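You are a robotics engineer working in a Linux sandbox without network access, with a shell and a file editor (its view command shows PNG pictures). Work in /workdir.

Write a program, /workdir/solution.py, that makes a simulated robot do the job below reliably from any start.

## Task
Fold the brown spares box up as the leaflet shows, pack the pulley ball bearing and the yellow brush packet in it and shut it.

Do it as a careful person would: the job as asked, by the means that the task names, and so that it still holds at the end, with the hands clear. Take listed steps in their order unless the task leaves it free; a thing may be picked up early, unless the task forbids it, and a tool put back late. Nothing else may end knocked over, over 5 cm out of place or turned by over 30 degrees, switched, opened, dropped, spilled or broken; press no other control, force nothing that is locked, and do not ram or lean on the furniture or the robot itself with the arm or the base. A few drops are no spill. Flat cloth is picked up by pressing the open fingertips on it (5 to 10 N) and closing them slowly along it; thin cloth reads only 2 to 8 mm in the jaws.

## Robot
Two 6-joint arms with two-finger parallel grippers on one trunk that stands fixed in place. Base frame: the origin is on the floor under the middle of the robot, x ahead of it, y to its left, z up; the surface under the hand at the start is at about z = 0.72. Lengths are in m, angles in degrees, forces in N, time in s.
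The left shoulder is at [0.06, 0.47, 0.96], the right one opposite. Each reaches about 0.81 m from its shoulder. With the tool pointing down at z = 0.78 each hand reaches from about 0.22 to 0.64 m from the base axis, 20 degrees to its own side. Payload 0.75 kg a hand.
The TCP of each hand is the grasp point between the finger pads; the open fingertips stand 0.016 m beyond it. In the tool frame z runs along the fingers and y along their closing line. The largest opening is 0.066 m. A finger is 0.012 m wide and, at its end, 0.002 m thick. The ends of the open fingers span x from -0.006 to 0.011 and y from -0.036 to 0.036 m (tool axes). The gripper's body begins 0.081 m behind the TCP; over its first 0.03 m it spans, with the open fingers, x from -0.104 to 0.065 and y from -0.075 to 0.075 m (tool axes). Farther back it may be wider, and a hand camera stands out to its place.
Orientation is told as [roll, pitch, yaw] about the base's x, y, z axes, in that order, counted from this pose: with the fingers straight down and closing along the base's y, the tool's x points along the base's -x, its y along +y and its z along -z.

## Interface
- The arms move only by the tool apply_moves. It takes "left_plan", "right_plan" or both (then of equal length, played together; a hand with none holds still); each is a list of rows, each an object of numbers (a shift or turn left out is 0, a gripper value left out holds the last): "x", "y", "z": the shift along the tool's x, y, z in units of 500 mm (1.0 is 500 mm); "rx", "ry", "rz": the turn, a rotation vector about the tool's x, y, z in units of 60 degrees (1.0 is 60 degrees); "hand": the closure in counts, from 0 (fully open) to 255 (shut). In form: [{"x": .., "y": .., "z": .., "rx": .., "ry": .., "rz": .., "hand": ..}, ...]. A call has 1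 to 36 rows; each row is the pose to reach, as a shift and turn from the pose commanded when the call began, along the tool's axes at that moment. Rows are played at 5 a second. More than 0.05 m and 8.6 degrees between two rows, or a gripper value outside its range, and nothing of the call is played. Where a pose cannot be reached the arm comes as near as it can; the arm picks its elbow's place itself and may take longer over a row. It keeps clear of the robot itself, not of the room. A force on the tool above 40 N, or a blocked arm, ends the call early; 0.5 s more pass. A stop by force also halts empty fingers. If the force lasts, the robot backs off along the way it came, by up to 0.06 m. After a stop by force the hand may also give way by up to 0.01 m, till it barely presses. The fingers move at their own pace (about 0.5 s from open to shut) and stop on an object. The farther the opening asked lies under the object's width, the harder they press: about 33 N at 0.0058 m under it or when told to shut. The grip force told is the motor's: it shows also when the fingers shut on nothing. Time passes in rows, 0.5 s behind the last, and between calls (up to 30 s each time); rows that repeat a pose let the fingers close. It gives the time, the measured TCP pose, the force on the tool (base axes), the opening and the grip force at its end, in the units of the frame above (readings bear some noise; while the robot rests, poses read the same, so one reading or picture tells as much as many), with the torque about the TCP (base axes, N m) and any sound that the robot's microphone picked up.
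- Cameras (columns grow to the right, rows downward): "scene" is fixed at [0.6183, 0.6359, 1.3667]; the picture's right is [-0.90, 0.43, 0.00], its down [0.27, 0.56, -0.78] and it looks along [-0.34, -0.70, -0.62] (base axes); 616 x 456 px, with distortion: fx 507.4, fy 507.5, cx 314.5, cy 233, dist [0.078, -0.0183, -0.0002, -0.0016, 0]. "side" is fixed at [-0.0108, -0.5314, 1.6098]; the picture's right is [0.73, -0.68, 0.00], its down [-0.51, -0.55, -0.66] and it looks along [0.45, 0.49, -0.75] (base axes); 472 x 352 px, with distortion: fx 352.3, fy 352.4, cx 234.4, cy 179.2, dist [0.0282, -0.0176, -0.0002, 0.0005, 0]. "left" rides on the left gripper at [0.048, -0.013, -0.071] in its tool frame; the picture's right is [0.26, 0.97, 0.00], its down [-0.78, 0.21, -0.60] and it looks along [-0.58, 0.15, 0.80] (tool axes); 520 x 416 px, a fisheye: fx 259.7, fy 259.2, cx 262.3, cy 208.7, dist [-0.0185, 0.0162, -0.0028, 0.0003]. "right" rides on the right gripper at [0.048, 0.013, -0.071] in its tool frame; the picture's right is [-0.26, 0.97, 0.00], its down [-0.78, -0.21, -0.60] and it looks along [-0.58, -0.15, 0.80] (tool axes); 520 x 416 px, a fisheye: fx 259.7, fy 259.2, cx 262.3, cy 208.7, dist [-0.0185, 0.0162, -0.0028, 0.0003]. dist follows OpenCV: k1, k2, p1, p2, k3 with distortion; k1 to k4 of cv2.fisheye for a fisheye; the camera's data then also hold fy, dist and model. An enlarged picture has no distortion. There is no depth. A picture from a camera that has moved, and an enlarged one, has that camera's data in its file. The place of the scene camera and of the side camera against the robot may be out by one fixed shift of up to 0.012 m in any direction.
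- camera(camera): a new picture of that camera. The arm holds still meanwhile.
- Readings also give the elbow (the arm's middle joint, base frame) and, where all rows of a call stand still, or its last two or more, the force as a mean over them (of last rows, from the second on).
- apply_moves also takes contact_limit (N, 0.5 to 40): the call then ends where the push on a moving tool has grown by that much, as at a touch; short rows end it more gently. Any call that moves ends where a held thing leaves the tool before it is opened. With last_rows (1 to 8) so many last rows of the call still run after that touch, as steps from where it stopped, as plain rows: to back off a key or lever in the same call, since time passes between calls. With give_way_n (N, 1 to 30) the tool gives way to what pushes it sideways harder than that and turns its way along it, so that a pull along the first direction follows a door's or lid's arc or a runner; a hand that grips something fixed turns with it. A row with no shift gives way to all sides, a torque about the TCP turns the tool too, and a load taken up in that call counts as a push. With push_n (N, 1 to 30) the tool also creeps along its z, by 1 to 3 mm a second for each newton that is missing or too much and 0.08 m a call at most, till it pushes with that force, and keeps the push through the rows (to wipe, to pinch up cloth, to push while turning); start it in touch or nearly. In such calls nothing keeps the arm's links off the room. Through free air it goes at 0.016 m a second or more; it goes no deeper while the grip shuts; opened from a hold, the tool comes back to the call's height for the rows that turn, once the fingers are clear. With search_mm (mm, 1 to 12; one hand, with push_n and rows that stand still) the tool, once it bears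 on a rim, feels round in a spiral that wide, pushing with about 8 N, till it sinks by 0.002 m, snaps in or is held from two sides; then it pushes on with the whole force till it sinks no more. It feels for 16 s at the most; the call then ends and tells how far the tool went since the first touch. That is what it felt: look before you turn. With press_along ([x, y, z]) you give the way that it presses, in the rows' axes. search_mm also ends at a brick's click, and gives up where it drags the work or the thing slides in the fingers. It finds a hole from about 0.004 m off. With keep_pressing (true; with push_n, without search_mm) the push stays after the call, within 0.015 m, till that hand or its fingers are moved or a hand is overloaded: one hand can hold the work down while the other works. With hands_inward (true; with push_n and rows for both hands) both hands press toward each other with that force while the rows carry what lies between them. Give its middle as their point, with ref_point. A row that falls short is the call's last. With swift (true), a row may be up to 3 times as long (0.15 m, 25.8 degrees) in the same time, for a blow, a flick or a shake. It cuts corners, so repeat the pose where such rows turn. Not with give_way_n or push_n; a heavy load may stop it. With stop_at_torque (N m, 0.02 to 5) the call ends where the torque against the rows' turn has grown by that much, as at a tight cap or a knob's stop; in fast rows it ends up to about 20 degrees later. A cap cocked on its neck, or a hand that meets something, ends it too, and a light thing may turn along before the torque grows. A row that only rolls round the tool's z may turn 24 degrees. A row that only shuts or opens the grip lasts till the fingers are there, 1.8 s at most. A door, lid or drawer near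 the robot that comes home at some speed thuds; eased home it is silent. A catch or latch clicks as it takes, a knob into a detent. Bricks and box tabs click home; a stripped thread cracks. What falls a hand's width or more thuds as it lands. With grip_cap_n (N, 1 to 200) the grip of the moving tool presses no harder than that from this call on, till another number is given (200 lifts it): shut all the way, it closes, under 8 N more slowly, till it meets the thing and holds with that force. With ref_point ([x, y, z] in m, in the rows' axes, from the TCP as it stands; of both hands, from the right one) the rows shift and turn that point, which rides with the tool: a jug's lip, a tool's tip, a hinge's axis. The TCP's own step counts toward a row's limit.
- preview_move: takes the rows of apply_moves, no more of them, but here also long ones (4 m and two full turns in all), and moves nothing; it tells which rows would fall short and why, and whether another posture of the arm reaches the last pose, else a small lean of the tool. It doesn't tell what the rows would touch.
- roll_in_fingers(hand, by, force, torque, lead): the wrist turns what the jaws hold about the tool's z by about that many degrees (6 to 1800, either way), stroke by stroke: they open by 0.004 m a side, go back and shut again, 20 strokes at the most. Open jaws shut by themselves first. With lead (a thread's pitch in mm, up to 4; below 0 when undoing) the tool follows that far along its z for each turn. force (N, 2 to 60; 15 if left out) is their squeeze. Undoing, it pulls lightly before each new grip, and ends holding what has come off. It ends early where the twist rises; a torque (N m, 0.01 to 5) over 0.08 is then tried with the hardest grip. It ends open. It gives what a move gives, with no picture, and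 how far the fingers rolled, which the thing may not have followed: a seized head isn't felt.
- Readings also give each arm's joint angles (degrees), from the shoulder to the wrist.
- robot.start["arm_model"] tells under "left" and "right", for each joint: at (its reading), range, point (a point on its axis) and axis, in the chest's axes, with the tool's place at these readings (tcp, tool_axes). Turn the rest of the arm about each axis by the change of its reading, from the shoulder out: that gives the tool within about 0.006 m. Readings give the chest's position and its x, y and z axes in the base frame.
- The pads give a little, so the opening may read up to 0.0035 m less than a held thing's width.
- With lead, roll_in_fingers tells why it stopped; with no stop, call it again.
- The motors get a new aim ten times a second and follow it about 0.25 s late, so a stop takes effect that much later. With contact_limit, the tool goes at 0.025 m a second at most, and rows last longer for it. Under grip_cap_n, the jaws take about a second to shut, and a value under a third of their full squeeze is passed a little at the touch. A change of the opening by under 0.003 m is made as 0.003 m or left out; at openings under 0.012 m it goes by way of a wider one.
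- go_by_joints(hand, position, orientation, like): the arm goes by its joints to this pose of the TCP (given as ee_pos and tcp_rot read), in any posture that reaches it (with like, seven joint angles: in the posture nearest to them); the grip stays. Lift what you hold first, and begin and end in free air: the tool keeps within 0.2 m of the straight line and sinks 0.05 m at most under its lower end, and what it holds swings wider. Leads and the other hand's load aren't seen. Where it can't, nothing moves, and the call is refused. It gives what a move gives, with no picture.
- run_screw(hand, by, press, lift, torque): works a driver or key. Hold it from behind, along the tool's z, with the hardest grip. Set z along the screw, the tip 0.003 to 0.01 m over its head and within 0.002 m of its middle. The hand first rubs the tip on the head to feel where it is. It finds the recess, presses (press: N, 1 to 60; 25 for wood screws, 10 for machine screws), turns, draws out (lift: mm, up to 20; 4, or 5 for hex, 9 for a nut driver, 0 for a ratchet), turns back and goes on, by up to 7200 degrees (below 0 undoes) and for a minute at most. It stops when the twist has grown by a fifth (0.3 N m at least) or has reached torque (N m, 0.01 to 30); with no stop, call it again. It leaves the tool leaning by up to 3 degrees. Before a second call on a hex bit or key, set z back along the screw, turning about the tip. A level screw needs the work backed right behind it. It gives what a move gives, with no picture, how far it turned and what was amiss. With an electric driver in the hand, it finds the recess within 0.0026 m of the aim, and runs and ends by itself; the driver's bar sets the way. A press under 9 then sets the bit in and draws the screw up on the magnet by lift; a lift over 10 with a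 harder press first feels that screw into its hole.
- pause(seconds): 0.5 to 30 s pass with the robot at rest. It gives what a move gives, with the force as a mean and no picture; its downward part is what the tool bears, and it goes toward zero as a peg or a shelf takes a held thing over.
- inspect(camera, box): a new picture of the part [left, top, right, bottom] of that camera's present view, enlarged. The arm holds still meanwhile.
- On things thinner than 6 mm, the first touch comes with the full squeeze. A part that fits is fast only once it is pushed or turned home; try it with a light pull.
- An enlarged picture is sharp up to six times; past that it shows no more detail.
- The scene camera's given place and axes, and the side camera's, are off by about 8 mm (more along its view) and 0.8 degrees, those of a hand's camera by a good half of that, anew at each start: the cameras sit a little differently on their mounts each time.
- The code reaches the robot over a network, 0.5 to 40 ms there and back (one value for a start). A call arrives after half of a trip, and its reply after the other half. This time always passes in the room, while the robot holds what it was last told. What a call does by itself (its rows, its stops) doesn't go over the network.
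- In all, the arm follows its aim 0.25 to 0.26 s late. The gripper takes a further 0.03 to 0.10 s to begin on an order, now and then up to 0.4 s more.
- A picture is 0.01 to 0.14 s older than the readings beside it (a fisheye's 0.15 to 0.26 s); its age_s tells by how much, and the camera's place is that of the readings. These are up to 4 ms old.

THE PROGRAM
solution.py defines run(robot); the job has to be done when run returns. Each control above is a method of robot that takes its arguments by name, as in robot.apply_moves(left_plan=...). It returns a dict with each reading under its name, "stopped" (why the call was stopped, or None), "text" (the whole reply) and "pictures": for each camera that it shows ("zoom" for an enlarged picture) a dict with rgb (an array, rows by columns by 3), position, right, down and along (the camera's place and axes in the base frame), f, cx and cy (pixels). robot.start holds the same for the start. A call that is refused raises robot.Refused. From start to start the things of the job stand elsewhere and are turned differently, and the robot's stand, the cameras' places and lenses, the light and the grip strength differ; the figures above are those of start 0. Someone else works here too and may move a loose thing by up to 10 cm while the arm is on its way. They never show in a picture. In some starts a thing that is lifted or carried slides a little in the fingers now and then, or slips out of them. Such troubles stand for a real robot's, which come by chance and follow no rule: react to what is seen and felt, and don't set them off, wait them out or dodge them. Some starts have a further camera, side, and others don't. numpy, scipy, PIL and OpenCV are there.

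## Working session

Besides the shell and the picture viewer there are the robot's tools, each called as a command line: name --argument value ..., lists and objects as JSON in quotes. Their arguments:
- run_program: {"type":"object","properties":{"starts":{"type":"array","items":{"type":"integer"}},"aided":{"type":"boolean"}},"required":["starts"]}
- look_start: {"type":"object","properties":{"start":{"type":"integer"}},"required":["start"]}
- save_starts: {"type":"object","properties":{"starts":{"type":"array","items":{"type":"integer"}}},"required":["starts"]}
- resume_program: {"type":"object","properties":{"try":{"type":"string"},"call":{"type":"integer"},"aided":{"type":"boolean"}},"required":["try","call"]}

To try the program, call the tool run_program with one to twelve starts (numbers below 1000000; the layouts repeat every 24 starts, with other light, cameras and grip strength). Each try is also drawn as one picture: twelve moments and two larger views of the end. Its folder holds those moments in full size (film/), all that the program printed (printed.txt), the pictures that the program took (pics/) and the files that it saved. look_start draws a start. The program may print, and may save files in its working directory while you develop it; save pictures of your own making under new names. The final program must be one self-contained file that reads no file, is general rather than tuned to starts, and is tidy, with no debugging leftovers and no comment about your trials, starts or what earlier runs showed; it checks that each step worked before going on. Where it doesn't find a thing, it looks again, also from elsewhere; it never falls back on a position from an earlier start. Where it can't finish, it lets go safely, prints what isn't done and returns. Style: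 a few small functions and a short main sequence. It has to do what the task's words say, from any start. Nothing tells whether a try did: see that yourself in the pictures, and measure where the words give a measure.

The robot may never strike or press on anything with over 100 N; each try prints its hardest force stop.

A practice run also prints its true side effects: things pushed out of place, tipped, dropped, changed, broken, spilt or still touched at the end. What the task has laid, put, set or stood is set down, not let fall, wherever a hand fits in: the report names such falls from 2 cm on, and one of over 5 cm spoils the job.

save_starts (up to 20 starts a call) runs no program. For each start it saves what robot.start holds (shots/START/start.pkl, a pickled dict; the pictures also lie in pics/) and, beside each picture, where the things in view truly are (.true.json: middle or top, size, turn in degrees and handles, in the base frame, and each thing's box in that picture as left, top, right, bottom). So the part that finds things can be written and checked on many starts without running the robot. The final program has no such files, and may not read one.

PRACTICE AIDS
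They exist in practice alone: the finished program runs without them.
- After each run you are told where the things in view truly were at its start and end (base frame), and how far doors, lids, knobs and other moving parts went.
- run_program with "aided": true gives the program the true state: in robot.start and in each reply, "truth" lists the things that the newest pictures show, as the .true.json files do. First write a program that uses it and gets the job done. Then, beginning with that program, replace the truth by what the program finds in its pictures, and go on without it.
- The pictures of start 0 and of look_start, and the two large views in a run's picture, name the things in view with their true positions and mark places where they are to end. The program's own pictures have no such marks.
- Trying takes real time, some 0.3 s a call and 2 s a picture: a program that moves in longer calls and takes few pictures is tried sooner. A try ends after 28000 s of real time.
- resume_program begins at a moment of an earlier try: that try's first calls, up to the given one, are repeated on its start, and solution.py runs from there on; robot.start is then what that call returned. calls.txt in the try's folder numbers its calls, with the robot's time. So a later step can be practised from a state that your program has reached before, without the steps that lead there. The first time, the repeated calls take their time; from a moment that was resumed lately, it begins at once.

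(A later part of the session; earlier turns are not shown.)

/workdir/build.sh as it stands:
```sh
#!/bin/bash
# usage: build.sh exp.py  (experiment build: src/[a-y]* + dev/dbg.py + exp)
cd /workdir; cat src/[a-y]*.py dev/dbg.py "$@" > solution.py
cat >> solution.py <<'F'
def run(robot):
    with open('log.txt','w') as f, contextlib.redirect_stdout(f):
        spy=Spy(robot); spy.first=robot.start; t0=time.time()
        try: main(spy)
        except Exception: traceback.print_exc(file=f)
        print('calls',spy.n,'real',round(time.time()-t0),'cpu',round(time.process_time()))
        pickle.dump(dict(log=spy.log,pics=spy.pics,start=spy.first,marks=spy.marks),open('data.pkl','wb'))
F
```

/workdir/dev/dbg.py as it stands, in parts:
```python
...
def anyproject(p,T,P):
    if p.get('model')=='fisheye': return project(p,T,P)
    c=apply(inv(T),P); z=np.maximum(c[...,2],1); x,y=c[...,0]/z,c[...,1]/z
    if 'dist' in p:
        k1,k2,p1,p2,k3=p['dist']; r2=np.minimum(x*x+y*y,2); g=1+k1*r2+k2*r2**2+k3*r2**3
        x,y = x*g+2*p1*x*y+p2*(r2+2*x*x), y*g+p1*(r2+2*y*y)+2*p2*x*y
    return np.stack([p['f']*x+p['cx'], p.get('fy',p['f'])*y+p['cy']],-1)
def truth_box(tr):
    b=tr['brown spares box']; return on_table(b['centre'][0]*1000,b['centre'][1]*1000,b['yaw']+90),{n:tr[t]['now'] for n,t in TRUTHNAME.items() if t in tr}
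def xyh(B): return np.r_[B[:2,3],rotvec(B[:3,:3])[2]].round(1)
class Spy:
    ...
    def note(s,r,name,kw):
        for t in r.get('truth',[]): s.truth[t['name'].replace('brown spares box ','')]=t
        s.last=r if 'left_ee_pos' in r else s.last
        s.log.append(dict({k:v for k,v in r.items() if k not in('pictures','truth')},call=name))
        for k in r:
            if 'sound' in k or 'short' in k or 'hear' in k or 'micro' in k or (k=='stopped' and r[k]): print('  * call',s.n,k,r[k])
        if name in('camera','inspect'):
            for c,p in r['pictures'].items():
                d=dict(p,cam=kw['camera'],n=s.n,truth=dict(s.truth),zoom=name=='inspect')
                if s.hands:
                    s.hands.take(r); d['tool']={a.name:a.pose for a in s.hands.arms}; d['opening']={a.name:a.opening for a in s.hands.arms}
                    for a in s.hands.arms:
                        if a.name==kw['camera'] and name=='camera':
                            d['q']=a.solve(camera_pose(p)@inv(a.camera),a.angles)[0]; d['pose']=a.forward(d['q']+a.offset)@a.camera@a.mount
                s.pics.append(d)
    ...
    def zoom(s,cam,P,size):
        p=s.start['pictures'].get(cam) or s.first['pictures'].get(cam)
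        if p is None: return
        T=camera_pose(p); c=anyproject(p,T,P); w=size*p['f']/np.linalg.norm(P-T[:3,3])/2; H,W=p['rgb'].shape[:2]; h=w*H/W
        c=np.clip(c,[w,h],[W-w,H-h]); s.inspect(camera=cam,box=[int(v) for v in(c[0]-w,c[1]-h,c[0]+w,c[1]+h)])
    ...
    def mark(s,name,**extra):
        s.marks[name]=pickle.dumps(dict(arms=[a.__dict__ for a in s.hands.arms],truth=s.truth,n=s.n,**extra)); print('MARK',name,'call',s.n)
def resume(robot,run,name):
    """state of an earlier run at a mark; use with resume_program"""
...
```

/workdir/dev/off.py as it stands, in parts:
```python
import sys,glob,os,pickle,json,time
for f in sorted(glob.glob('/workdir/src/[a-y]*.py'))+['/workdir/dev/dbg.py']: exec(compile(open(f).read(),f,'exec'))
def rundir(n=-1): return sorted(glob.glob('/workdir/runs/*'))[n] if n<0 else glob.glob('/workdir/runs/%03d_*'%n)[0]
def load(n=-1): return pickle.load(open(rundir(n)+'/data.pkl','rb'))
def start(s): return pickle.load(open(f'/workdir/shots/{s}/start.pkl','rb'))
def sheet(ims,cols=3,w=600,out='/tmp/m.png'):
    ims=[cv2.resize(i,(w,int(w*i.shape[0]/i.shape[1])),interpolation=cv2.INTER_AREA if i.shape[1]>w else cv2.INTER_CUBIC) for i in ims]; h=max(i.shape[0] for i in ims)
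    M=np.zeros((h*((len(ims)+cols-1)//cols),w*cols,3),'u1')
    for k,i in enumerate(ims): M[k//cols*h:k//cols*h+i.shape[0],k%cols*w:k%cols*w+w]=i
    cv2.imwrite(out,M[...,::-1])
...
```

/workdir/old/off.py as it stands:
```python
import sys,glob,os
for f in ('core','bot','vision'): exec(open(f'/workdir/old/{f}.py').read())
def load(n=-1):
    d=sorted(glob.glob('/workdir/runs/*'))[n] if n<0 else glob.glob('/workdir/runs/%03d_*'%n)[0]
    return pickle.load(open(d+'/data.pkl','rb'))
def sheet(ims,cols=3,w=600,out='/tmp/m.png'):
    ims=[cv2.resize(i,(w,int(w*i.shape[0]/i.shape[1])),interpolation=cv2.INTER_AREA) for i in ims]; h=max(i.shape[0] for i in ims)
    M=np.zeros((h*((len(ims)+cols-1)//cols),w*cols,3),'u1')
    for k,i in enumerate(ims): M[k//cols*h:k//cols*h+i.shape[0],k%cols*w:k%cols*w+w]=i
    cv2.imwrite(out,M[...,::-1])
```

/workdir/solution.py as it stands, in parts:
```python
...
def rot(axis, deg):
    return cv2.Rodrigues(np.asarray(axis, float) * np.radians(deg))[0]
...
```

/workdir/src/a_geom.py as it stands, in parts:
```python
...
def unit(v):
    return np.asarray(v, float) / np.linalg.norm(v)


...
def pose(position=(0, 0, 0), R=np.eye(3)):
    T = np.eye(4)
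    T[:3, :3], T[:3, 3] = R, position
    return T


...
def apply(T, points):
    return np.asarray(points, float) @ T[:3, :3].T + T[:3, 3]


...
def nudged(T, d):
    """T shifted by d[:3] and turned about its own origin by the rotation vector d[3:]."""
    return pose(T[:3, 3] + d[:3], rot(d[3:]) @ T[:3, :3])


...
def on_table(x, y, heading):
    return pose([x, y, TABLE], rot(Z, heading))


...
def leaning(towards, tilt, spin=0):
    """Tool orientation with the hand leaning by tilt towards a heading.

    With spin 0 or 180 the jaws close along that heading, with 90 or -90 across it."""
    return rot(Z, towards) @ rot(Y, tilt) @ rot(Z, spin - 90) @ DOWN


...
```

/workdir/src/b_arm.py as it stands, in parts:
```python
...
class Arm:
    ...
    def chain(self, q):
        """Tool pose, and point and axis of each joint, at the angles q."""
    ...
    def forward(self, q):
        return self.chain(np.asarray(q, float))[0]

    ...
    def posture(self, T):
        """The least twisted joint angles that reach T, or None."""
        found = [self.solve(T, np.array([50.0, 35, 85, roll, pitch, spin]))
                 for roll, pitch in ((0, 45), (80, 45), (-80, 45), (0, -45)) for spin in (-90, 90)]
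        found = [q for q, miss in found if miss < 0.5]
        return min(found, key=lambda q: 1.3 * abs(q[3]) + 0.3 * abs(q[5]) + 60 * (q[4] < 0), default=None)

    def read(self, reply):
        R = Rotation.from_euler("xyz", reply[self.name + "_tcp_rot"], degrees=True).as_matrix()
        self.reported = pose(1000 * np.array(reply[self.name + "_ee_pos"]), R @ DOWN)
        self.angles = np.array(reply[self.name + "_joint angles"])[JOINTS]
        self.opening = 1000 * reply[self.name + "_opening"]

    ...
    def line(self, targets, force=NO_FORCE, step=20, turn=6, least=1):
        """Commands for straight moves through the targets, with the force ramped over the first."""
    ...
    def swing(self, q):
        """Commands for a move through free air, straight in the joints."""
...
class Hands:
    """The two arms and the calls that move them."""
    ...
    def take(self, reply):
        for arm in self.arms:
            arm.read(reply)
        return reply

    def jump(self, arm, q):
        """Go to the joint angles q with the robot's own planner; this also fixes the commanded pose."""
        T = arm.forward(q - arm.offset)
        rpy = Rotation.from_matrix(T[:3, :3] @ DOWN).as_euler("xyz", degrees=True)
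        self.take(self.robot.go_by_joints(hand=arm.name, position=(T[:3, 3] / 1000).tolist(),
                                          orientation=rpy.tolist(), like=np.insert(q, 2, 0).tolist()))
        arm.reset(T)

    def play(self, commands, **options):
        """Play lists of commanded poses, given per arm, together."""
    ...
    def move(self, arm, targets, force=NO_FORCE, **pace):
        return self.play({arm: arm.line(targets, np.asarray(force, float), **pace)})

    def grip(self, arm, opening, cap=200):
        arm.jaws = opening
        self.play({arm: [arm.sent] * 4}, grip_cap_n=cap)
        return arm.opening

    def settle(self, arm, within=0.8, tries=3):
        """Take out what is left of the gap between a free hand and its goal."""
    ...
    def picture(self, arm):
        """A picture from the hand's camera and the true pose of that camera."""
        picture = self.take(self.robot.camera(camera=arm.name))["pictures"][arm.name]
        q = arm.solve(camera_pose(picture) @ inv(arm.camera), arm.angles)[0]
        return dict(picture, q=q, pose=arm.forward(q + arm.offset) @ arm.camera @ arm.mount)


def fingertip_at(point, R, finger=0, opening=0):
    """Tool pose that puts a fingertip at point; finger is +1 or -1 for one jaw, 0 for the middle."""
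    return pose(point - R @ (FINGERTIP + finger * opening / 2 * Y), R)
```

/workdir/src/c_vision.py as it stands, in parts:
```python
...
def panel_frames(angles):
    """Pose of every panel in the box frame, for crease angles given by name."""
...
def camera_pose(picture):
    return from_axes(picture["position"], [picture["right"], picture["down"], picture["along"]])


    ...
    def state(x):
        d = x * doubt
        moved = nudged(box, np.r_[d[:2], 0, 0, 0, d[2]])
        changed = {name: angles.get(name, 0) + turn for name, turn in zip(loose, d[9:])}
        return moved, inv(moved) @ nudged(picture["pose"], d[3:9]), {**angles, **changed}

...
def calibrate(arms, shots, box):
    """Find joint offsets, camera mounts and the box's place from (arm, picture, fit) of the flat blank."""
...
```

```bash
cd /workdir; cat > dev/common.py <<'E'
PARK=np.array([25,-5,110,0,75,0.])
VIEWS=np.array([[47,23,111,59,20,-99],[58,57,45,-28,64,-103],[44,54,49,49,87,9],[40,20,106,22,76,30],[43,23,114,69,32,91],[62,55,45,-26,78,124],[67,31,97,-67,45,16]],float)
def setup(robot):
    h=robot.hands=Hands(robot)
    for a in h.arms: h.jump(a,PARK)
    box=truth_box(robot.truth)[0]; shots=[]
    for a in h.arms:
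        for q in VIEWS:
            h.play({a:a.swing(q)}); p=h.picture(a)
            f=fit(p,box,{},box_doubt=(.1,.1),camera_doubt=(12,4),reaches=(30,20,12,7,4,2.5))
            if len(f['points'])>40: shots.append((a,p,f))
        h.play({a:a.swing(PARK)})
    box,spread=calibrate(h.arms,shots,truth_box(robot.truth)[0])
    print([len(f['points']) for _,_,f in shots],np.round(spread,1),xyh(box),xyh(truth_box(robot.truth)[0]))
    for a in h.arms:
        print(a.offset.round(2),gap(np.eye(4),a.mount).round(1)); a.goal_q=a.goal_q+a.offset; a.goal=a.forward(a.goal_q)
    robot.mark('cal',box=box)
    return h,box
E
cat > dev/e4.py <<'E'
def main(robot):
    h,box=setup(robot)
    C=camera_pose(robot.start['pictures']['scene']); P=np.array([380,0,860.]); d=unit(P-C[:3,3]); z=unit(-Z+d*d[2]); r=np.cross(z,d)
    for a in h.arms:
        Rs=[np.array([x,np.cross(z,x),z]).T for x in(d,r,-d,-r)]
        qs=[a.posture(pose(P,R)) for R in Rs]; print(a.name,qs)
        if sum(q is not None for q in qs)>=3: break
    for q in qs:
        if q is None: continue
        h.play({a:a.swing(q)}); robot.state(a); h.settle(a); robot.state(a)
        for op in(66,0):
            h.grip(a,op); robot.zoom('scene',apply(a.pose,[0,0,-70]),330)
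    h.play({a:a.swing(PARK)})
E
cat > /tmp/a.py <<'E'
exec(open('/workdir/dev/off.py').read()); exec(open('/workdir/dev/common.py').read())
st=start(3); A=Arm(st,'right')
hull=np.array([[x,y,z] for x in(-104,65) for y in(-75,75) for z in(-81,-130)]+[[0,36,16],[0,-36,16]])
Q=[PARK,*VIEWS,PARK]; print(A.forward(PARK))
for a,b in zip(Q,Q[1:]):
    H=np.vstack([apply(A.forward(a+(b-a)*s),hull) for s in np.linspace(0,1,20)]); print(H.min(0).round(),H.max(0).round(),H[H[:,1]<-80,0].max().round())
for s in range(24): print(s,start(s)['pictures']['scene']['position'],start(s)['pictures'].get('side',{}).get('position'))
E
python /tmp/a.py; ./build.sh dev/common.py dev/e4.py
```

```text
[[  -0.90680422   -0.4215514     0.00072024  352.66245872]
 [  -0.42155125    0.90680451    0.00036117 -333.59699782]
 [  -0.00080537    0.00002389   -0.99999968  986.51327726]
 [   0.            0.            0.            1.        ]]
[ 250. -429.  829.] [ 486.  -32. 1117.] 486.0
[ 236. -196.  795.] [ 492.  111. 1028.] 458.0
[ 284. -128.  795.] [ 534.  130. 1047.] 480.0
[ 252. -284.  854.] [ 525.   91. 1048.] 514.0
[ 218. -293.  824.] [ 446.  -64. 1021.] 446.0
[ 233. -257.  803.] [ 488.  122. 1024.] 472.0
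[ 222. -128.  827.] [ 489.  122. 1053.] 437.0
[ 222. -429.  834.] [ 504.   59. 1117.] 504.0
0 [0.6183 0.6359 1.3667] [-0.0108 -0.5314  1.6098]
1 [-0.0067  0.4034  1.4657] [0.6837 0.4133 1.4647]
2 [-0.2282  1.12    1.9022] [0.6968 0.9573 1.5844]
3 [0.4145 0.8429 1.5955] [-0.1403  0.3922  1.3971]
4 [0.4479 1.1121 1.5025] [-0.1382  0.5752  1.387 ]
5 [0.5858 0.5538 1.3907] [-0.4651  0.5637  1.5821]
6 [0.7092 0.4226 1.4926] [ 0.1654 -0.0911  1.7681]
7 [-0.175   0.1045  1.6357] [0.5938 0.3578 1.5937]
8 [-0.1143  0.3528  1.4717] [0.635  0.4545 1.4699]
9 [ 0.663  -0.539   1.5197] [0.0082 0.4875 1.5203]
10 [0.5601 0.8699 1.6812] [ 0.147  -0.4194  1.785 ]
11 [0.7354 0.5111 1.8571] [ 0.0811 -0.0648  1.7222]
12 [ 0.667  -0.4714  1.5737] [0.1094 0.1228 1.7652]
13 [-0.2113 -0.5957  1.4477] [-0.023   1.132   1.8998]
14 [0.5567 0.4951 1.524 ] [-0.0924 -0.5469  1.5808]
15 [0.0516 0.2632 1.611 ] [0.5384 0.7949 1.6372]
16 [0.7317 0.4231 1.5155] [-0.2139  0.9443  2.0284]
17 [0.0321 0.3678 1.6618] [0.7641 0.5842 1.4375]
18 [0.2058 1.3705 1.8272] [0.6518 1.0237 1.6   ]
19 [0.707  0.5986 1.4364] [0.0878 0.0935 1.7526]
20 [-0.0205  0.2957  1.5107] [0.4653 0.8079 1.6111]
21 [ 0.3862 -0.7145  1.6973] [-0.1444  0.0709  1.697 ]
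22 [0.5865 0.6204 1.3516] [-0.1247 -0.5602  1.5131]
23 [0.5411 0.6329 1.3679] [-0.3085  0.293   1.3695]
```

run_program --starts '[3]' --aided true

```text
start 3: the program ran to its end; ended at 7 s after 4 calls; force stops 0; side effects: none; picture: runs/012_start3/film.png
truly, at the start (base frame, m): brown spares box middle [0.324, -0.033, 0.721], turned -92.0 degrees; pulley ball bearing middle [0.393, 0.183, 0.731], turned 169.0 degrees; brown spares box inside top [0.325, -0.033, 0.723], turned -92.0 degrees; yellow brush packet middle [0.416, -0.233, 0.731], turned -55.0 degrees; brown spares box right back ear middle [0.401, -0.136, 0.721], turned to 0.0 degrees (shut 90.0, open 0.0); brown spares box right side middle [0.32, -0.134, 0.721], turned to 0.0 degrees (shut 90.0, open 0.0); brown spares box right lid wing middle [0.48, -0.129, 0.721], turned to 0.0 degrees (shut 90.0, open 0.0); brown spares box left side middle [0.327, 0.068, 0.721], turned to 0.0 degrees (shut 90.0, open 0.0); brown spares box right front ear middle [0.238, -0.131, 0.721], turned to -0.0 degrees (shut 90.0, open 0.0); brown spares box left back ear middle [0.407, 0.065, 0.721], turned to 0.0 degrees (shut 90.0, open 0.0); brown spares box back wall middle [0.405, -0.035, 0.721], turned to -0.0 degrees (shut 90.0, open 0.0); brown spares box left front ear middle [0.244, 0.071, 0.721], turned to -0.0 degrees (shut 90.0, open 0.0); brown spares box lid middle [0.481, -0.038, 0.721], turned to -0.0 degrees (shut 90.0, open 0.0); brown spares box left lid wing middle [0.486, 0.053, 0.721], turned to 0.0 degrees (shut 90.0, open 0.0); brown spares box front wall middle [0.242, -0.03, 0.721], turned to -0.0 degrees (shut 90.0, open 0.0); brown spares box wall top middle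 [0.219, -0.03, 0.721], turned to -0.0 degrees (shut 90.0, open 0.0)
truly, at the end (base frame, m): brown spares box middle [0.324, -0.033, 0.721], turned -92.0 degrees; pulley ball bearing middle [0.393, 0.183, 0.731], turned 169.0 degrees; brown spares box inside top [0.325, -0.033, 0.723], turned -92.0 degrees; yellow brush packet middle [0.416, -0.233, 0.731], turned -55.0 degrees; brown spares box left side middle [0.327, 0.068, 0.721], turned to 0.0 degrees (shut 90.0, open 0.0); brown spares box left back ear middle [0.407, 0.065, 0.721], turned to 0.0 degrees (shut 90.0, open 0.0); brown spares box left front ear middle [0.244, 0.071, 0.721], turned to -0.0 degrees (shut 90.0, open 0.0); brown spares box back wall middle [0.405, -0.035, 0.721], turned to -0.0 degrees (shut 90.0, open 0.0); brown spares box left lid wing middle [0.486, 0.053, 0.721], turned to 0.0 degrees (shut 90.0, open 0.0); brown spares box front wall middle [0.242, -0.03, 0.721], turned to -0.0 degrees (shut 90.0, open 0.0); brown spares box wall top middle [0.219, -0.03, 0.721], turned to -0.0 degrees (shut 90.0, open 0.0); brown spares box lid middle [0.481, -0.038, 0.721], turned to -0.0 degrees (shut 90.0, open 0.0); brown spares box inner wall middle [0.197, -0.029, 0.721], turned to -0.0 degrees (shut 90.0, open 0.0); brown spares box right side middle [0.32, -0.134, 0.721], turned to 0.0 degrees (shut 90.0, open 0.0); brown spares box right back ear middle [0.401, -0.136, 0.721], turned to 0.0 degrees (shut 90.0, open 0.0); brown spares box lid flap middle [0.552, -0.04, 0.721], turned to 0.0 degrees (shut 90.0, open 0.0)
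truly, parts that move: brown spares box right back ear turns from 90 (shut) to 0 (open) degrees: 0 at the start, 0 to 0 on the way, 0 at the end; brown spares box right side turns from 90 (shut) to 0 (open) degrees: 0 at the start, 0 to 0 on the way, 0 at the end; brown spares box right lid wing turns from 90 (shut) to 0 (open) degrees: 0 at the start, 0 to 0 on the way, 0 at the end; brown spares box left side turns from 90 (shut) to 0 (open) degrees: 0 at the start, 0 to 0 on the way, 0 at the end; brown spares box right front ear turns from 90 (shut) to 0 (open) degrees: -0 at the start, -0 to -0 on the way, -0 at the end; brown spares box left back ear turns from 90 (shut) to 0 (open) degrees: 0 at the start, 0 to 0 on the way, 0 at the end; brown spares box back wall turns from 90 (shut) to 0 (open) degrees: -0 at the start, -0 to -0 on the way, -0 at the end; brown spares box left front ear turns from 90 (shut) to 0 (open) degrees: -0 at the start, -0 to -0 on the way, -0 at the end
```

```bash
cd /workdir; cat runs/012*/log.txt runs/012*/calls.txt; cat runs/011*/calls.txt | head -20
```

```text
Traceback (most recent call last):
  File "solution.py", line 563, in run
    try: main(spy)
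         ~~~~^^^^^
  File "solution.py", line 548, in main
    h,box=setup(robot)
          ~~~~~^^^^^^^
  File "solution.py", line 537, in setup
    h.play({a:a.swing(q)}); p=h.picture(a)
                              ~~~~~~~~~^^^
  File "solution.py", line 261, in picture
    picture = self.take(self.robot.camera(camera=arm.name))["pictures"][arm.name]
                        ~~~~~~~~~~~~~~~~~^^^^^^^^^^^^^^^^^
  File "solution.py", line 506, in call
    r=getattr(s.r,name)(**kw); s.n+=1; s.note(r,name,kw); return r
                                       ~~~~~~^^^^^^^^^^^
  File "solution.py", line 499, in note
    s.hands.take(r); d['tool']={a.name:a.pose for a in s.hands.arms}; d['opening']={a.name:a.opening for a in s.hands.arms}
    ~~~~~~~~~~~~^^^
  File "solution.py", line 207, in take
    arm.read(reply)
    ~~~~~~~~^^^^^^^
  File "solution.py", line 147, in read
    R = Rotation.from_euler("xyz", reply[self.name + "_tcp_rot"], degrees=True).as_matrix()
                                   ~~~~~^^^^^^^^^^^^^^^^^^^^^^^^
KeyError: 'left_tcp_rot'
calls 4 real 7 cpu 0
1 1.5 s go_by_joints
2 2.7 s go_by_joints
3 7.0 s apply_moves
4 7.0 s camera
1 1.2 s go_by_joints
2 2.2 s go_by_joints
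3 5.7 s apply_moves
4 7.3 s apply_moves
5 8.6 s apply_moves
6 16.6 s apply_moves
7 18.5 s apply_moves
8 20.2 s apply_moves
9 21.6 s apply_moves
10 22.9 s apply_moves
11 24.3 s apply_moves
12 25.4 s apply_moves
13 25.5 s inspect
14 26.6 s apply_moves
15 27.8 s apply_moves
16 28.9 s apply_moves
17 28.9 s inspect
18 30.3 s apply_moves
19 31.6 s apply_moves
20 33.2 s apply_moves
```

```bash
cd /workdir; python - <<'E'
import re
p='src/b_arm.py'; s=open(p).read()
s=s.replace('''        picture = self.take(self.robot.camera(camera=arm.name))["pictures"][arm.name]
''','''        self.take(self.robot.pause(seconds=0.5))
        picture = self.robot.camera(camera=arm.name)["pictures"][arm.name]
''')
open(p,'w').write(s)
p='dev/dbg.py'; s=open(p).read()
s=s.replace("s.hands.take(r); d['tool']","d['tool']")
open(p,'w').write(s)
E
./build.sh dev/common.py dev/e4.py
```

```text
(no output)
```

run_program --starts '[3]' --aided true

```text
start 3: the program ran to its end; ended at 136 s after 80 calls; force stops 0; side effects: none; picture: runs/013_start3/film.png
truly, at the start (base frame, m): brown spares box middle [0.324, -0.033, 0.721], turned -92.0 degrees; pulley ball bearing middle [0.393, 0.183, 0.731], turned 169.0 degrees; brown spares box inside top [0.325, -0.033, 0.723], turned -92.0 degrees; yellow brush packet middle [0.416, -0.233, 0.731], turned -55.0 degrees; brown spares box right back ear middle [0.401, -0.136, 0.721], turned to 0.0 degrees (shut 90.0, open 0.0); brown spares box right side middle [0.32, -0.134, 0.721], turned to 0.0 degrees (shut 90.0, open 0.0); brown spares box right lid wing middle [0.48, -0.129, 0.721], turned to 0.0 degrees (shut 90.0, open 0.0); brown spares box left side middle [0.327, 0.068, 0.721], turned to 0.0 degrees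 (shut 90.0, open 0.0); brown spares box right front ear middle [0.238, -0.131, 0.721], turned to -0.0 degrees (shut 90.0, open 0.0); brown spares box left back ear middle [0.407, 0.065, 0.721], turned to 0.0 degrees (shut 90.0, open 0.0); brown spares box back wall middle [0.405, -0.035, 0.721], turned to -0.0 degrees (shut 90.0, open 0.0); brown spares box left front ear middle [0.244, 0.071, 0.721], turned to -0.0 degrees (shut 90.0, open 0.0); brown spares box lid middle [0.481, -0.038, 0.721], turned to -0.0 degrees (shut 90.0, open 0.0); brown spares box left lid wing middle [0.486, 0.053, 0.721], turned to 0.0 degrees (shut 90.0, open 0.0); brown spares box front wall middle [0.242, -0.03, 0.721], turned to -0.0 degrees (shut 90.0, open 0.0); brown spares box wall top middle [0.219, -0.03, 0.721], turned to -0.0 degrees (shut 90.0, open 0.0)
truly, at the end (base frame, m): brown spares box middle [0.324, -0.033, 0.721], turned -92.0 degrees; pulley ball bearing middle [0.393, 0.183, 0.731], turned 169.0 degrees; brown spares box inside top [0.325, -0.033, 0.723], turned -92.0 degrees; yellow brush packet middle [0.416, -0.233, 0.731], turned -55.0 degrees; brown spares box right side middle [0.32, -0.134, 0.721], turned to 0.0 degrees (shut 90.0, open 0.0); brown spares box right back ear middle [0.401, -0.136, 0.721], turned to 0.0 degrees (shut 90.0, open 0.0); leaflet middle [0.635, -0.406, 0.853], turned -93.0 degrees; brown spares box right front ear middle [0.238, -0.131, 0.721], turned to -0.0 degrees (shut 90.0, open 0.0); brown spares box right lid wing middle [0.48, -0.129, 0.721], turned to 0.0 degrees (shut 90.0, open 0.0); brown spares box left side middle [0.327, 0.068, 0.721], turned to 0.0 degrees (shut 90.0, open 0.0); brown spares box left back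 ear middle [0.407, 0.065, 0.721], turned to 0.0 degrees (shut 90.0, open 0.0); brown spares box left front ear middle [0.244, 0.071, 0.721], turned to -0.0 degrees (shut 90.0, open 0.0); brown spares box back wall middle [0.405, -0.035, 0.721], turned to -0.0 degrees (shut 90.0, open 0.0); brown spares box left lid wing middle [0.486, 0.053, 0.721], turned to 0.0 degrees (shut 90.0, open 0.0); brown spares box lid middle [0.481, -0.038, 0.721], turned to -0.0 degrees (shut 90.0, open 0.0); brown spares box front wall middle [0.242, -0.03, 0.721], turned to -0.0 degrees (shut 90.0, open 0.0)
truly, parts that move: brown spares box right back ear turns from 90 (shut) to 0 (open) degrees: 0 at the start, 0 to 0 on the way, 0 at the end; brown spares box right side turns from 90 (shut) to 0 (open) degrees: 0 at the start, 0 to 0 on the way, 0 at the end; brown spares box right lid wing turns from 90 (shut) to 0 (open) degrees: 0 at the start, 0 to 0 on the way, 0 at the end; brown spares box left side turns from 90 (shut) to 0 (open) degrees: 0 at the start, 0 to 0 on the way, 0 at the end; brown spares box right front ear turns from 90 (shut) to 0 (open) degrees: -0 at the start, -0 to -0 on the way, -0 at the end; brown spares box left back ear turns from 90 (shut) to 0 (open) degrees: 0 at the start, 0 to 0 on the way, 0 at the end; brown spares box back wall turns from 90 (shut) to 0 (open) degrees: -0 at the start, -0 to -0 on the way, -0 at the end; brown spares box left front ear turns from 90 (shut) to 0 (open) degrees: -0 at the start, -0 to -0 on the way, -0 at the end
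```

```bash
cd /workdir; cat $(ls -d runs/* | tail -1)/log.txt
```

```text
[143, 123, 168, 43, 104, 98, 133, 107, 124, 123, 100, 104, 107, 56] [0.3 0.4 0.5 0.4 0.4 0.3 0.5 0.4 0.5 0.3 0.5 0.4 0.5 0.2] [320.6 -33.1  -1.8] [324. -33.  -2.]
[ 0.6   0.11  0.05 -1.87  0.33 -0.27] [ 0.8 -2.   2.1 -0.9 -0.2 -0.2]
[ 1.07  0.21 -0.28 -3.36  0.91  2.45] [ 0.7  6.  -7.9 -0.4 -0.6 -0.3]
MARK cal call 46
left [None, None, None, None]
right [array([ 47.12627915,  33.15131876,  90.88758211,  50.98470773,  33.32204503, -78.76789469]), array([47.12292695, 33.15681735, 90.87693523, 51.08254234, 33.36511691, 11.15009005]), array([ 47.12016184,  33.15498122,  90.88618666,  51.15420712,  33.30383239, 101.08488257]), array([  47.12372598,   33.15231102,   90.89169034,   51.05650737,   33.26739506, -168.8319243 ])]
#47  r err [-1.2  1.2  0.8] F [-7. -8.  3.] op 65.9  box (array([324., -33.,  -2.]), 0)
#50  r err [ 1.2 -1.4 -2.4] F [ 5.  5. -5.] op 65.9  box (array([324., -33.,  -2.]), 0)
#55  r err [ 0.5 -1.6 -0.9] F [ 6.  6. -3.] op 0.0  box (array([324., -33.,  -2.]), 0)
#58  r err [ 0.2 -1.1 -0.6] F [ 8.  6. -3.] op 0.0  box (array([324., -33.,  -2.]), 0)
#63  r err [ 0.  -1.1 -0. ] F [ 3.  2. -3.] op 0.0  box (array([324., -33.,  -2.]), 0)
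#66  r err [ 1.1 -0.1  0.7] F [-2. -2.  2.] op 0.0  box (array([324., -33.,  -2.]), 0)
#72  r err [0.2 1.7 0.2] F [-2. -2.  1.] op 0.0  box (array([324., -33.,  -2.]), 0)
#75  r err [-0.4  0.  -0.8] F [ 1.  2. -6.] op 0.0  box (array([324., -33.,  -2.]), 0)
calls 80 real 156 cpu 3
```

```bash
cd /workdir; cat > /tmp/a.py <<'E'
exec(open('/workdir/dev/off.py').read())
d=load(13); ims=[]
for p in d['pics']:
    if not p['zoom']: continue
    T=p['tool']['right']; C=camera_pose(p); im=(255*(p['rgb']/255.)**0.6).astype('u1').copy(); k=1
    v=T[:3,:3].T@C[:3,2]; ax=Y if abs(v[0])>abs(v[1]) else X
    for z in range(-200,21,20):
        u=anyproject(p,C,apply(T,[ax*-120+Z*z,ax*120+Z*z])).astype(int); cv2.line(im,tuple(u[0].tolist()),tuple(u[1].tolist()),(255,255,0) if z%100==0 else (0,200,200),1)
    for a in range(-120,121,20):
        u=anyproject(p,C,apply(T,[ax*a+Z*-200,ax*a+Z*20])).astype(int); cv2.line(im,tuple(u[0].tolist()),tuple(u[1].tolist()),(255,0,0) if a==0 else (255,0,255) if a==100 else (0,200,200),1)
    ims.append(im); print(im.shape,v.round(1))
sheet([ims[i] for i in(0,1,2,3,5,7)],3,660)
E
python /tmp/a.py
```

```text
(456, 616, 3) [ 1.   0.1 -0. ]
(456, 616, 3) [ 1.   0.1 -0. ]
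(456, 616, 3) [ 0.1 -1.  -0. ]
(456, 616, 3) [ 0.1 -1.  -0. ]
(456, 616, 3) [-1.  -0.1 -0. ]
(456, 616, 3) [-1.  -0.1 -0. ]
(456, 616, 3) [-0.1  1.  -0. ]
(456, 616, 3) [-0.1  1.  -0. ]
```

View /tmp/m.png

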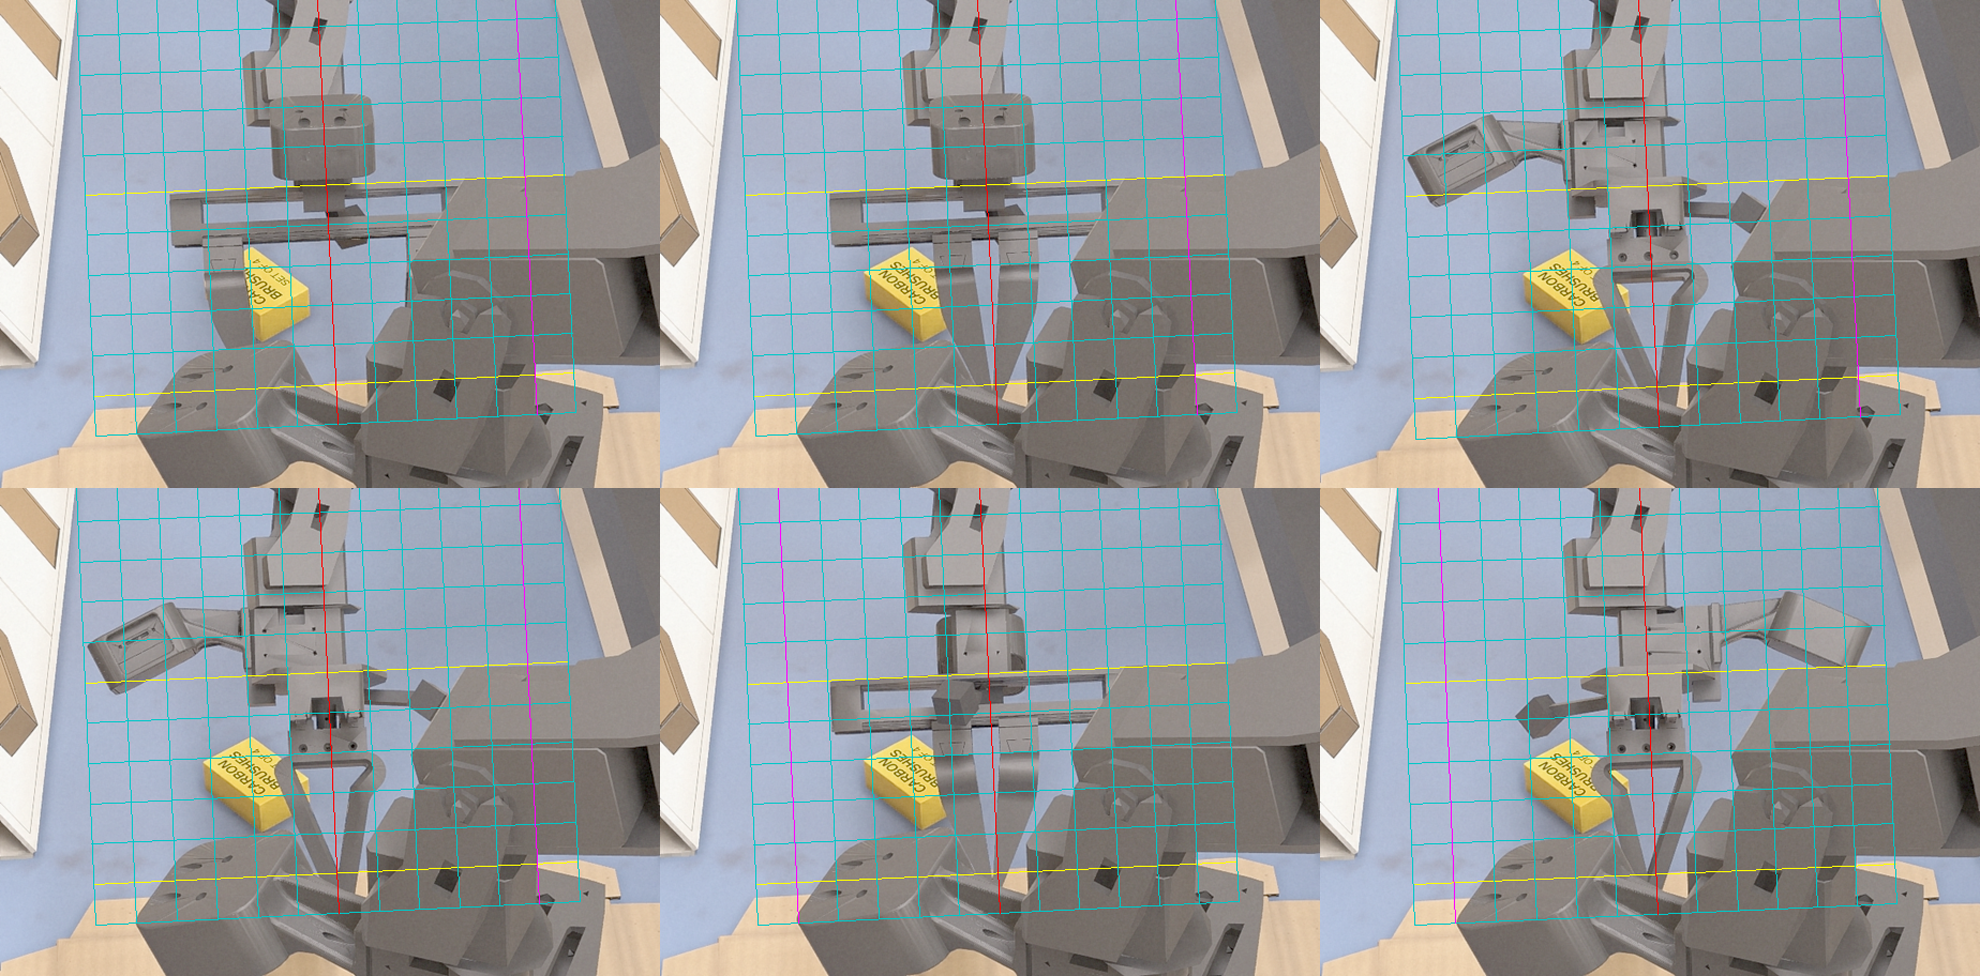

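```bash
cd /workdir
cat > dev/clear.py <<'E'
from scipy.spatial import cKDTree
def _box(x,y,z,d=8):
    g=np.stack(np.meshgrid(*[np.linspace(a,b,max(2,int((b-a)/d)+2)) for a,b in(x,y,z)],indexing='ij'),-1); m=np.ones(g.shape[:3],bool); m[1:-1,1:-1,1:-1]=False; return g[m]
def hand_cloud(name,op):
    s=-1 if name=='left' else 1
    F=[]
    for sg in(1,-1):
        for d in np.arange(0,98,4.):
            for x in np.linspace(max(-4-.32*d,-27),min(8+.3*d,27),5):
                for y in(min(.1*d,7),min(2+.36*d,25)): F.append([x,sg*(op/2+y),16-d])
    a=np.linspace(0,6.28,14); W=[[36*np.cos(t),36*np.sin(t),z] for t in a for z in np.arange(-225,-149,12)]
    return np.array(F),np.vstack([_box((-22,22),(-75,75),(-111,-81)),_box((-45,12),(-24,24),(-150,-111)),_box((-122,-45),(-24,24),(-152,-102)),_box((20,65),(s*13-12,s*13+12),(-108,-78)),W])
_C={}
def cloud(arm,q,op):
    k=(arm.name,round(op))
    if k not in _C: _C[k]=hand_cloud(arm.name,op)
    T,p,_=arm.chain(q); F,Bd=_C[k]; d=unit(p[2]-p[4]); e1=unit(np.cross(d,Z)); e2=np.cross(d,e1)
    fore=np.array([p[4]+d*l+30*(np.cos(t)*e1+np.sin(t)*e2) for l in range(0,200,25) for t in np.linspace(0,6.28,8)])
    return apply(T,F),np.vstack([apply(T,Bd),fore])
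def card_cloud(B,ang,names=None):
    Fr=panel_frames(ang); out=[]
    for i,n in enumerate(PANELS):
        P=apply(Fr[i],SPOTS[OWNER==i]) if (OWNER==i).any() else np.zeros((0,3))
        if names is None or n in names: out.append(P[P[:,2]>5])
    return apply(B,np.vstack(out))
def dist(A,Bc): return cKDTree(A).query(Bc)[0].min() if len(A) and len(Bc) else 999
def platform(P): return np.hypot(np.maximum(P[:,0]-190,0),np.maximum(P[:,2]-835,0)).min()
def margin(arm,q): return min((q-arm.limits[0]).min(),(arm.limits[1]-q).min())
E
python - <<'E'
p='/workdir/dev/dbg.py'; s=open(p).read()
s=s.replace("call=name))","call=name,plan={a.name:(a.goal_q-a.offset,a.drift.copy(),a.bias.copy(),np.array(a.force)) for a in s.hands.arms} if s.hands else None))")
open(p,'w').write(s)
E
cat > /tmp/a.py <<'E'
exec(open('/workdir/dev/off.py').read()); exec(open('/workdir/dev/clear.py').read())
st=start(3); L=Arm(st,'left'); R=Arm(st,'right')
for c in((360,0),(324,-33)):
  B=on_table(*c,0)
  for s,W,H in((1,L,R),(-1,R,L)):
    print('--',c,W.name)
    for spin in(0,180):
        Rw=leaning(90*s,40,spin); f=1 if spin==0 else -1
        print(' worker',spin,[W.posture(B@fingertip_at(np.array([0,s*(81.5+x),z]),Rw,f,20)).round() for x,z in((45,0),(-27,15))])
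    for tw in(90,70,110):
      for tilt in(30,40):
        for spin in(90,0):
            q=H.posture(B@fingertip_at(np.array([0,0,3]),leaning(-tw*s,tilt,spin))); print(' holder',tw,tilt,spin,None if q is None else q.round())
E
python /tmp/a.py
```

```text
-- (360, 0) left
 worker 0 [array([ 35.,  38., 115.,  88.,  32., -45.]), array([ 43.,  40., 104.,  79.,  28., -27.])]
 worker 180 [array([ 35.,  38., 115.,  89.,  32., 134.]), array([ 44.,  40., 105.,  80.,  28., 152.])]
 holder 90 30 90 [ 50.  47.  89.  44.  27. 104.]
 holder 90 30 0 [  51.   46.   89.   44.   27. -166.]
 holder 90 40 90 [48. 47. 95. 77. 26. 70.]
 holder 90 40 0 [ 48.  47.  95.  76.  26. 160.]
 holder 70 30 90 [47. 51. 80. 41. 43. 88.]
 holder 70 30 0 [  48.   51.   80. -139.  -42.   -2.]
 holder 70 40 90 [44. 52. 83. 59. 43. 70.]
 holder 70 40 0 [ 44.  51.  83.  59.  43. 160.]
 holder 110 30 90 [ 54.  44.  94.  32.  15. 135.]
 holder 110 30 0 [  55.   44.   94.   31.   15. -133.]
 holder 110 40 90 [ 53.  44. 101. 111.  11.  55.]
 holder 110 40 0 [ 54.  44. 101. -69. -11. -34.]
-- (360, 0) right
 worker 0 [array([ 35.,  38., 115.,  89.,  32., 134.]), array([ 44.,  40., 105.,  80.,  28., 152.])]
 worker 180 [array([ 35.,  38., 115.,  88.,  32., -45.]), array([ 43.,  40., 104.,  79.,  29., -27.])]
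 holder 90 30 90 [ 50.  47.  89.  44.  27. 104.]
 holder 90 30 0 [50. 47. 88. 43. 28. 14.]
 holder 90 40 90 [48. 47. 95. 77. 26. 70.]
 holder 90 40 0 [ 48.  47.  94.  75.  27. -19.]
 holder 70 30 90 [47. 51. 80. 41. 43. 88.]
 holder 70 30 0 [47. 51. 79. 41. 43. -1.]
 holder 70 40 90 [44. 52. 83. 59. 43. 70.]
 holder 70 40 0 [ 44.  52.  82.  58.  44. -19.]
 holder 110 30 90 [ 54.  44.  94.  32.  15. 135.]
 holder 110 30 0 [54. 44. 94. 31. 15. 46.]
 holder 110 40 90 [ 53.  44. 101. 112.  11.  55.]
 holder 110 40 0 [ 53.  44. 101. 109.  11. -32.]
-- (324, -33) left
 worker 0 [array([ 43.,  38., 116.,  97.,  28., -47.]), array([ 50.,  40., 104.,  84.,  25., -26.])]
 worker 180 [array([ 43.,  37., 117.,  98.,  28., 132.]), array([ 50.,  40., 105.,  85.,  24., 153.])]
 holder 90 30 90 [ 51.  41. 102.  56.  22.  91.]
 holder 90 30 0 [  51.   40.  102. -124.  -22.    1.]
 holder 90 40 90 [ 48.  42. 108.  93.  25.  53.]
 holder 90 40 0 [ 49.  41. 108.  93.  25. 143.]
 holder 70 30 90 [48. 44. 94. 48. 36. 80.]
 holder 70 30 0 [ 48.  44.  95.  48.  36. 170.]
 holder 70 40 90 [44. 46. 97. 67. 40. 59.]
 holder 70 40 0 [ 45.  45.  98.  67.  39. 149.]
 holder 110 30 90 [ 56.  39. 107.  54.   9. 114.]
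 holder 110 30 0 [  56.   39.  107.   52.    9. -154.]
 holder 110 40 90 [  55.   39.  113.  -40.  -15. -153.]
 holder 110 40 0 [ 55.  39. 113. -40. -15. -63.]
-- (324, -33) right
 worker 0 [array([ 34.,  34., 126.,  99.,  32., 121.]), array([ 44.,  35., 117.,  94.,  28., 137.])]
 worker 180 [array([ 34.,  34., 126.,  98.,  33., -58.]), array([ 43.,  35., 116.,  92.,  28., -42.])]
 holder 90 30 90 [ 56.  47.  88.  41.  25. 112.]
 holder 90 30 0 [56. 47. 87. 40. 26. 23.]
 holder 90 40 90 [54. 47. 94. 79. 23. 73.]
 holder 90 40 0 [ 54.  47.  93.  77.  23. -15.]
 holder 70 30 90 [53. 51. 79. 41. 40. 93.]
 holder 70 30 0 [53. 51. 78. 40. 41.  4.]
 holder 70 40 90 [50. 52. 83. 61. 40. 73.]
 holder 70 40 0 [ 50.  52.  82.  60.  40. -16.]
 holder 110 30 90 [ 60.  45.  92.  20.  14. 152.]
 holder 110 30 0 [60. 45. 91. 20. 15. 62.]
 holder 110 40 90 [ 60.  45.  99. 120.   8.  52.]
 holder 110 40 0 [ 60.  45.  99. 116.   7. -34.]
```

```bash
cd /workdir; cat > dev/e5.py <<'E'
def arrive(h,goals):
    """swing to poses together"""
    h.play({a:a.swing(a.posture(T)) for a,T in goals.items()})
def up(T,d): return nudged(T,np.r_[0,0,d,0,0,0])
def hold_pose(box,uv,towards,tilt=35,spin=90): return box@fingertip_at(np.array([*uv,3]),leaning(towards,tilt,spin))
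def press(h,a,T,f=15):
    h.play({a:a.line([up(T,8)])+a.line(up(T,-0.5),step=3)+a.line(up(T,-0.5),-f*Z,least=3)})
def release(h,a,d=60):
    T=a.goal; h.play({a:a.line(T,least=2)+a.line(up(T,6),step=3)+a.line(up(T,d))})
def fold(robot,h,W,K,w,spin,ends,tilt=40,op=20):
    R=leaning(0,tilt,spin); fg=1 if spin==0 else -1
    tip=lambda x,z: K@fingertip_at(np.array([x,0,z]),R,fg,op); vec=lambda x,z: K[:3,:3]@[x,0,z]; st=lambda t: robot.state(W,t,K)
    h.move(W,tip(w+6,10)); st('above')
    h.move(W,tip(w+6,0),step=3); st('land')
    h.move(W,tip(w,0),vec(-8,0),least=6); st('push')
    for z in(6,12,17):
        h.move(W,tip(np.sqrt(w*w-z*z),z),vec(-8,0),step=1); st('rise %d'%z)
    h.move(W,[tip(w+8,17),tip(w+8,4)],least=4); st('out')
    robot.zoom('scene',K[:3,3],250); h.picture(W)
    def on_arc(a):
        x,z=arc(w,a); b=np.radians(max(90-tilt,a)); x,z=x-8*np.cos(b),z-8*np.sin(b)
        return tip(x+HALF*np.sin(np.radians(a)),max(3,z+HALF-HALF*np.cos(np.radians(a))))
    force=lambda a: vec(*arc(3,a+90))
    h.move(W,on_arc(10),step=4); st('under'); a0=10
    for end in ends:
        h.play({W:sum((W.line(on_arc(a),force(a)) for a in np.arange(a0,end+1,5)),[])}); st('arc %d'%end)
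        if end==ends[0]:
            h.pause(10) if 0 else robot.pause(seconds=10); st('dwell')
        robot.zoom('scene',K[:3,3],250)
        h.play({W:sum((W.line(on_arc(a)) for a in np.arange(end,49,-10)),[])+W.line(tip(w+6,25))}); st('back'); a0=50
    h.picture(W); h.move(W,tip(w+20,80))
def main(robot):
    h,m=resume(robot,13,'cal'); box=m['box']; L,R=h.arms
    for a in h.arms: a.jaws=0
    for s,W,H,spin,ends in((1,L,R,0,(90,120,135,150)),(-1,R,L,180,(140,))):
        K=box@pose([0,81.5*s,0],rot(Z,90*s)); Th=hold_pose(box,(0,0),-80*s); W.jaws=20; H.jaws=0
        arrive(h,{H:up(Th,60),W:K@fingertip_at(np.array([50,0,70]),leaning(0,40,spin),1 if spin==0 else -1,20)})
        press(h,H,Th); robot.state(H,'hold',K)
        fold(robot,h,W,K,39.1,spin,ends)
        release(h,H); robot.state(H,'free',K)
    h.play({a:a.swing(PARK) for a in h.arms}); robot.zoom('scene',box[:3,3],350); robot.state(L)
    robot.mark('sides',box=box)
E
./build.sh dev/common.py dev/e5.py
```

```text
(no output)
```

resume_program --try "013_start3" --call 46 --aided true

```text
start 3: the program ran to its end; ended at 110 s after 14 calls; force stops 1, the hardest at 40 N; side effects: spares box is still touched; picture: runs/014_start3/film.png
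truly, at the start (base frame, m): brown spares box middle [0.324, -0.033, 0.721], turned -92.0 degrees; pulley ball bearing middle [0.393, 0.183, 0.731], turned 169.0 degrees; brown spares box inside top [0.325, -0.033, 0.723], turned -92.0 degrees; yellow brush packet middle [0.416, -0.233, 0.731], turned -55.0 degrees; brown spares box right back ear middle [0.401, -0.136, 0.721], turned to 0.0 degrees (shut 90.0, open 0.0); brown spares box right side middle [0.32, -0.134, 0.721], turned to 0.0 degrees (shut 90.0, open 0.0); brown spares box right lid wing middle [0.48, -0.129, 0.721], turned to 0.0 degrees (shut 90.0, open 0.0); brown spares box left side middle [0.327, 0.068, 0.721], turned to 0.0 degrees (shut 90.0, open 0.0); brown spares box right front ear middle [0.238, -0.131, 0.721], turned to -0.0 degrees (shut 90.0, open 0.0); brown spares box left back ear middle [0.407, 0.065, 0.721], turned to 0.0 degrees (shut 90.0, open 0.0); brown spares box back wall middle [0.405, -0.035, 0.721], turned to -0.0 degrees (shut 90.0, open 0.0); brown spares box left front ear middle [0.244, 0.071, 0.721], turned to -0.0 degrees (shut 90.0, open 0.0); brown spares box lid middle [0.481, -0.038, 0.721], turned to -0.0 degrees (shut 90.0, open 0.0); brown spares box left lid wing middle [0.486, 0.053, 0.721], turned to 0.0 degrees (shut 90.0, open 0.0); brown spares box front wall middle [0.242, -0.03, 0.721], turned to -0.0 degrees (shut 90.0, open 0.0); brown spares box wall top middle [0.219, -0.03, 0.721], turned to -0.0 degrees (shut 90.0, open 0.0)
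truly, at the end (base frame, m): brown spares box middle [0.33, -0.035, 0.721], turned -94.0 degrees; pulley ball bearing middle [0.393, 0.183, 0.731], turned 169.0 degrees; brown spares box inside top [0.331, -0.035, 0.723], turned -94.0 degrees; yellow brush packet middle [0.416, -0.233, 0.731], turned -55.0 degrees; brown spares box left side middle [0.336, 0.065, 0.726], turned to 11.8 degrees (shut 90.0, open 0.0); brown spares box back wall middle [0.411, -0.04, 0.722], turned to 0.1 degrees (shut 90.0, open 0.0); brown spares box left back ear middle [0.417, 0.06, 0.725], turned to 0.1 degrees (shut 90.0, open 0.0); brown spares box front wall middle [0.249, -0.03, 0.721], turned to 0.0 degrees (shut 90.0, open 0.0); brown spares box right side middle [0.323, -0.136, 0.722], turned to 0.1 degrees (shut 90.0, open 0.0); brown spares box left front ear middle [0.254, 0.07, 0.725], turned to -0.0 degrees (shut 90.0, open 0.0); brown spares box wall top middle [0.226, -0.028, 0.722], turned to -0.0 degrees (shut 90.0, open 0.0); brown spares box right back ear middle [0.404, -0.141, 0.722], turned to 0.2 degrees (shut 90.0, open 0.0); brown spares box right front ear middle [0.241, -0.131, 0.722], turned to 0.0 degrees (shut 90.0, open 0.0); brown spares box inner wall middle [0.203, -0.027, 0.722], turned to -0.0 degrees (shut 90.0, open 0.0); brown spares box lid middle [0.487, -0.045, 0.722], turned to -0.1 degrees (shut 90.0, open 0.0); brown spares box left lid wing middle [0.495, 0.046, 0.722], turned to -0.0 degrees (shut 90.0, open 0.0)
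truly, parts that move: brown spares box right back ear turns from 90 (shut) to 0 (open) degrees: 0 at the start, 0 to 0.2 on the way, 0.2 at the end; brown spares box right side turns from 90 (shut) to 0 (open) degrees: 0 at the start, 0 to 0.1 on the way, 0.1 at the end; brown spares box right lid wing turns from 90 (shut) to 0 (open) degrees: 0 at the start, 0 to 0 on the way, -0 at the end; brown spares box left side turns from 90 (shut) to 0 (open) degrees: 0 at the start, 0 to 11.8 on the way, 11.8 at the end; brown spares box right front ear turns from 90 (shut) to 0 (open) degrees: -0 at the start, -0 to -0 on the way, 0 at the end; brown spares box left back ear turns from 90 (shut) to 0 (open) degrees: 0 at the start, 0 to 0.1 on the way, 0.1 at the end; brown spares box back wall turns from 90 (shut) to 0 (open) degrees: -0 at the start, -0 to 0.1 on the way, 0.1 at the end; brown spares box left front ear turns from 90 (shut) to 0 (open) degrees: -0 at the start, -0 to -0 on the way, -0 at the end
```

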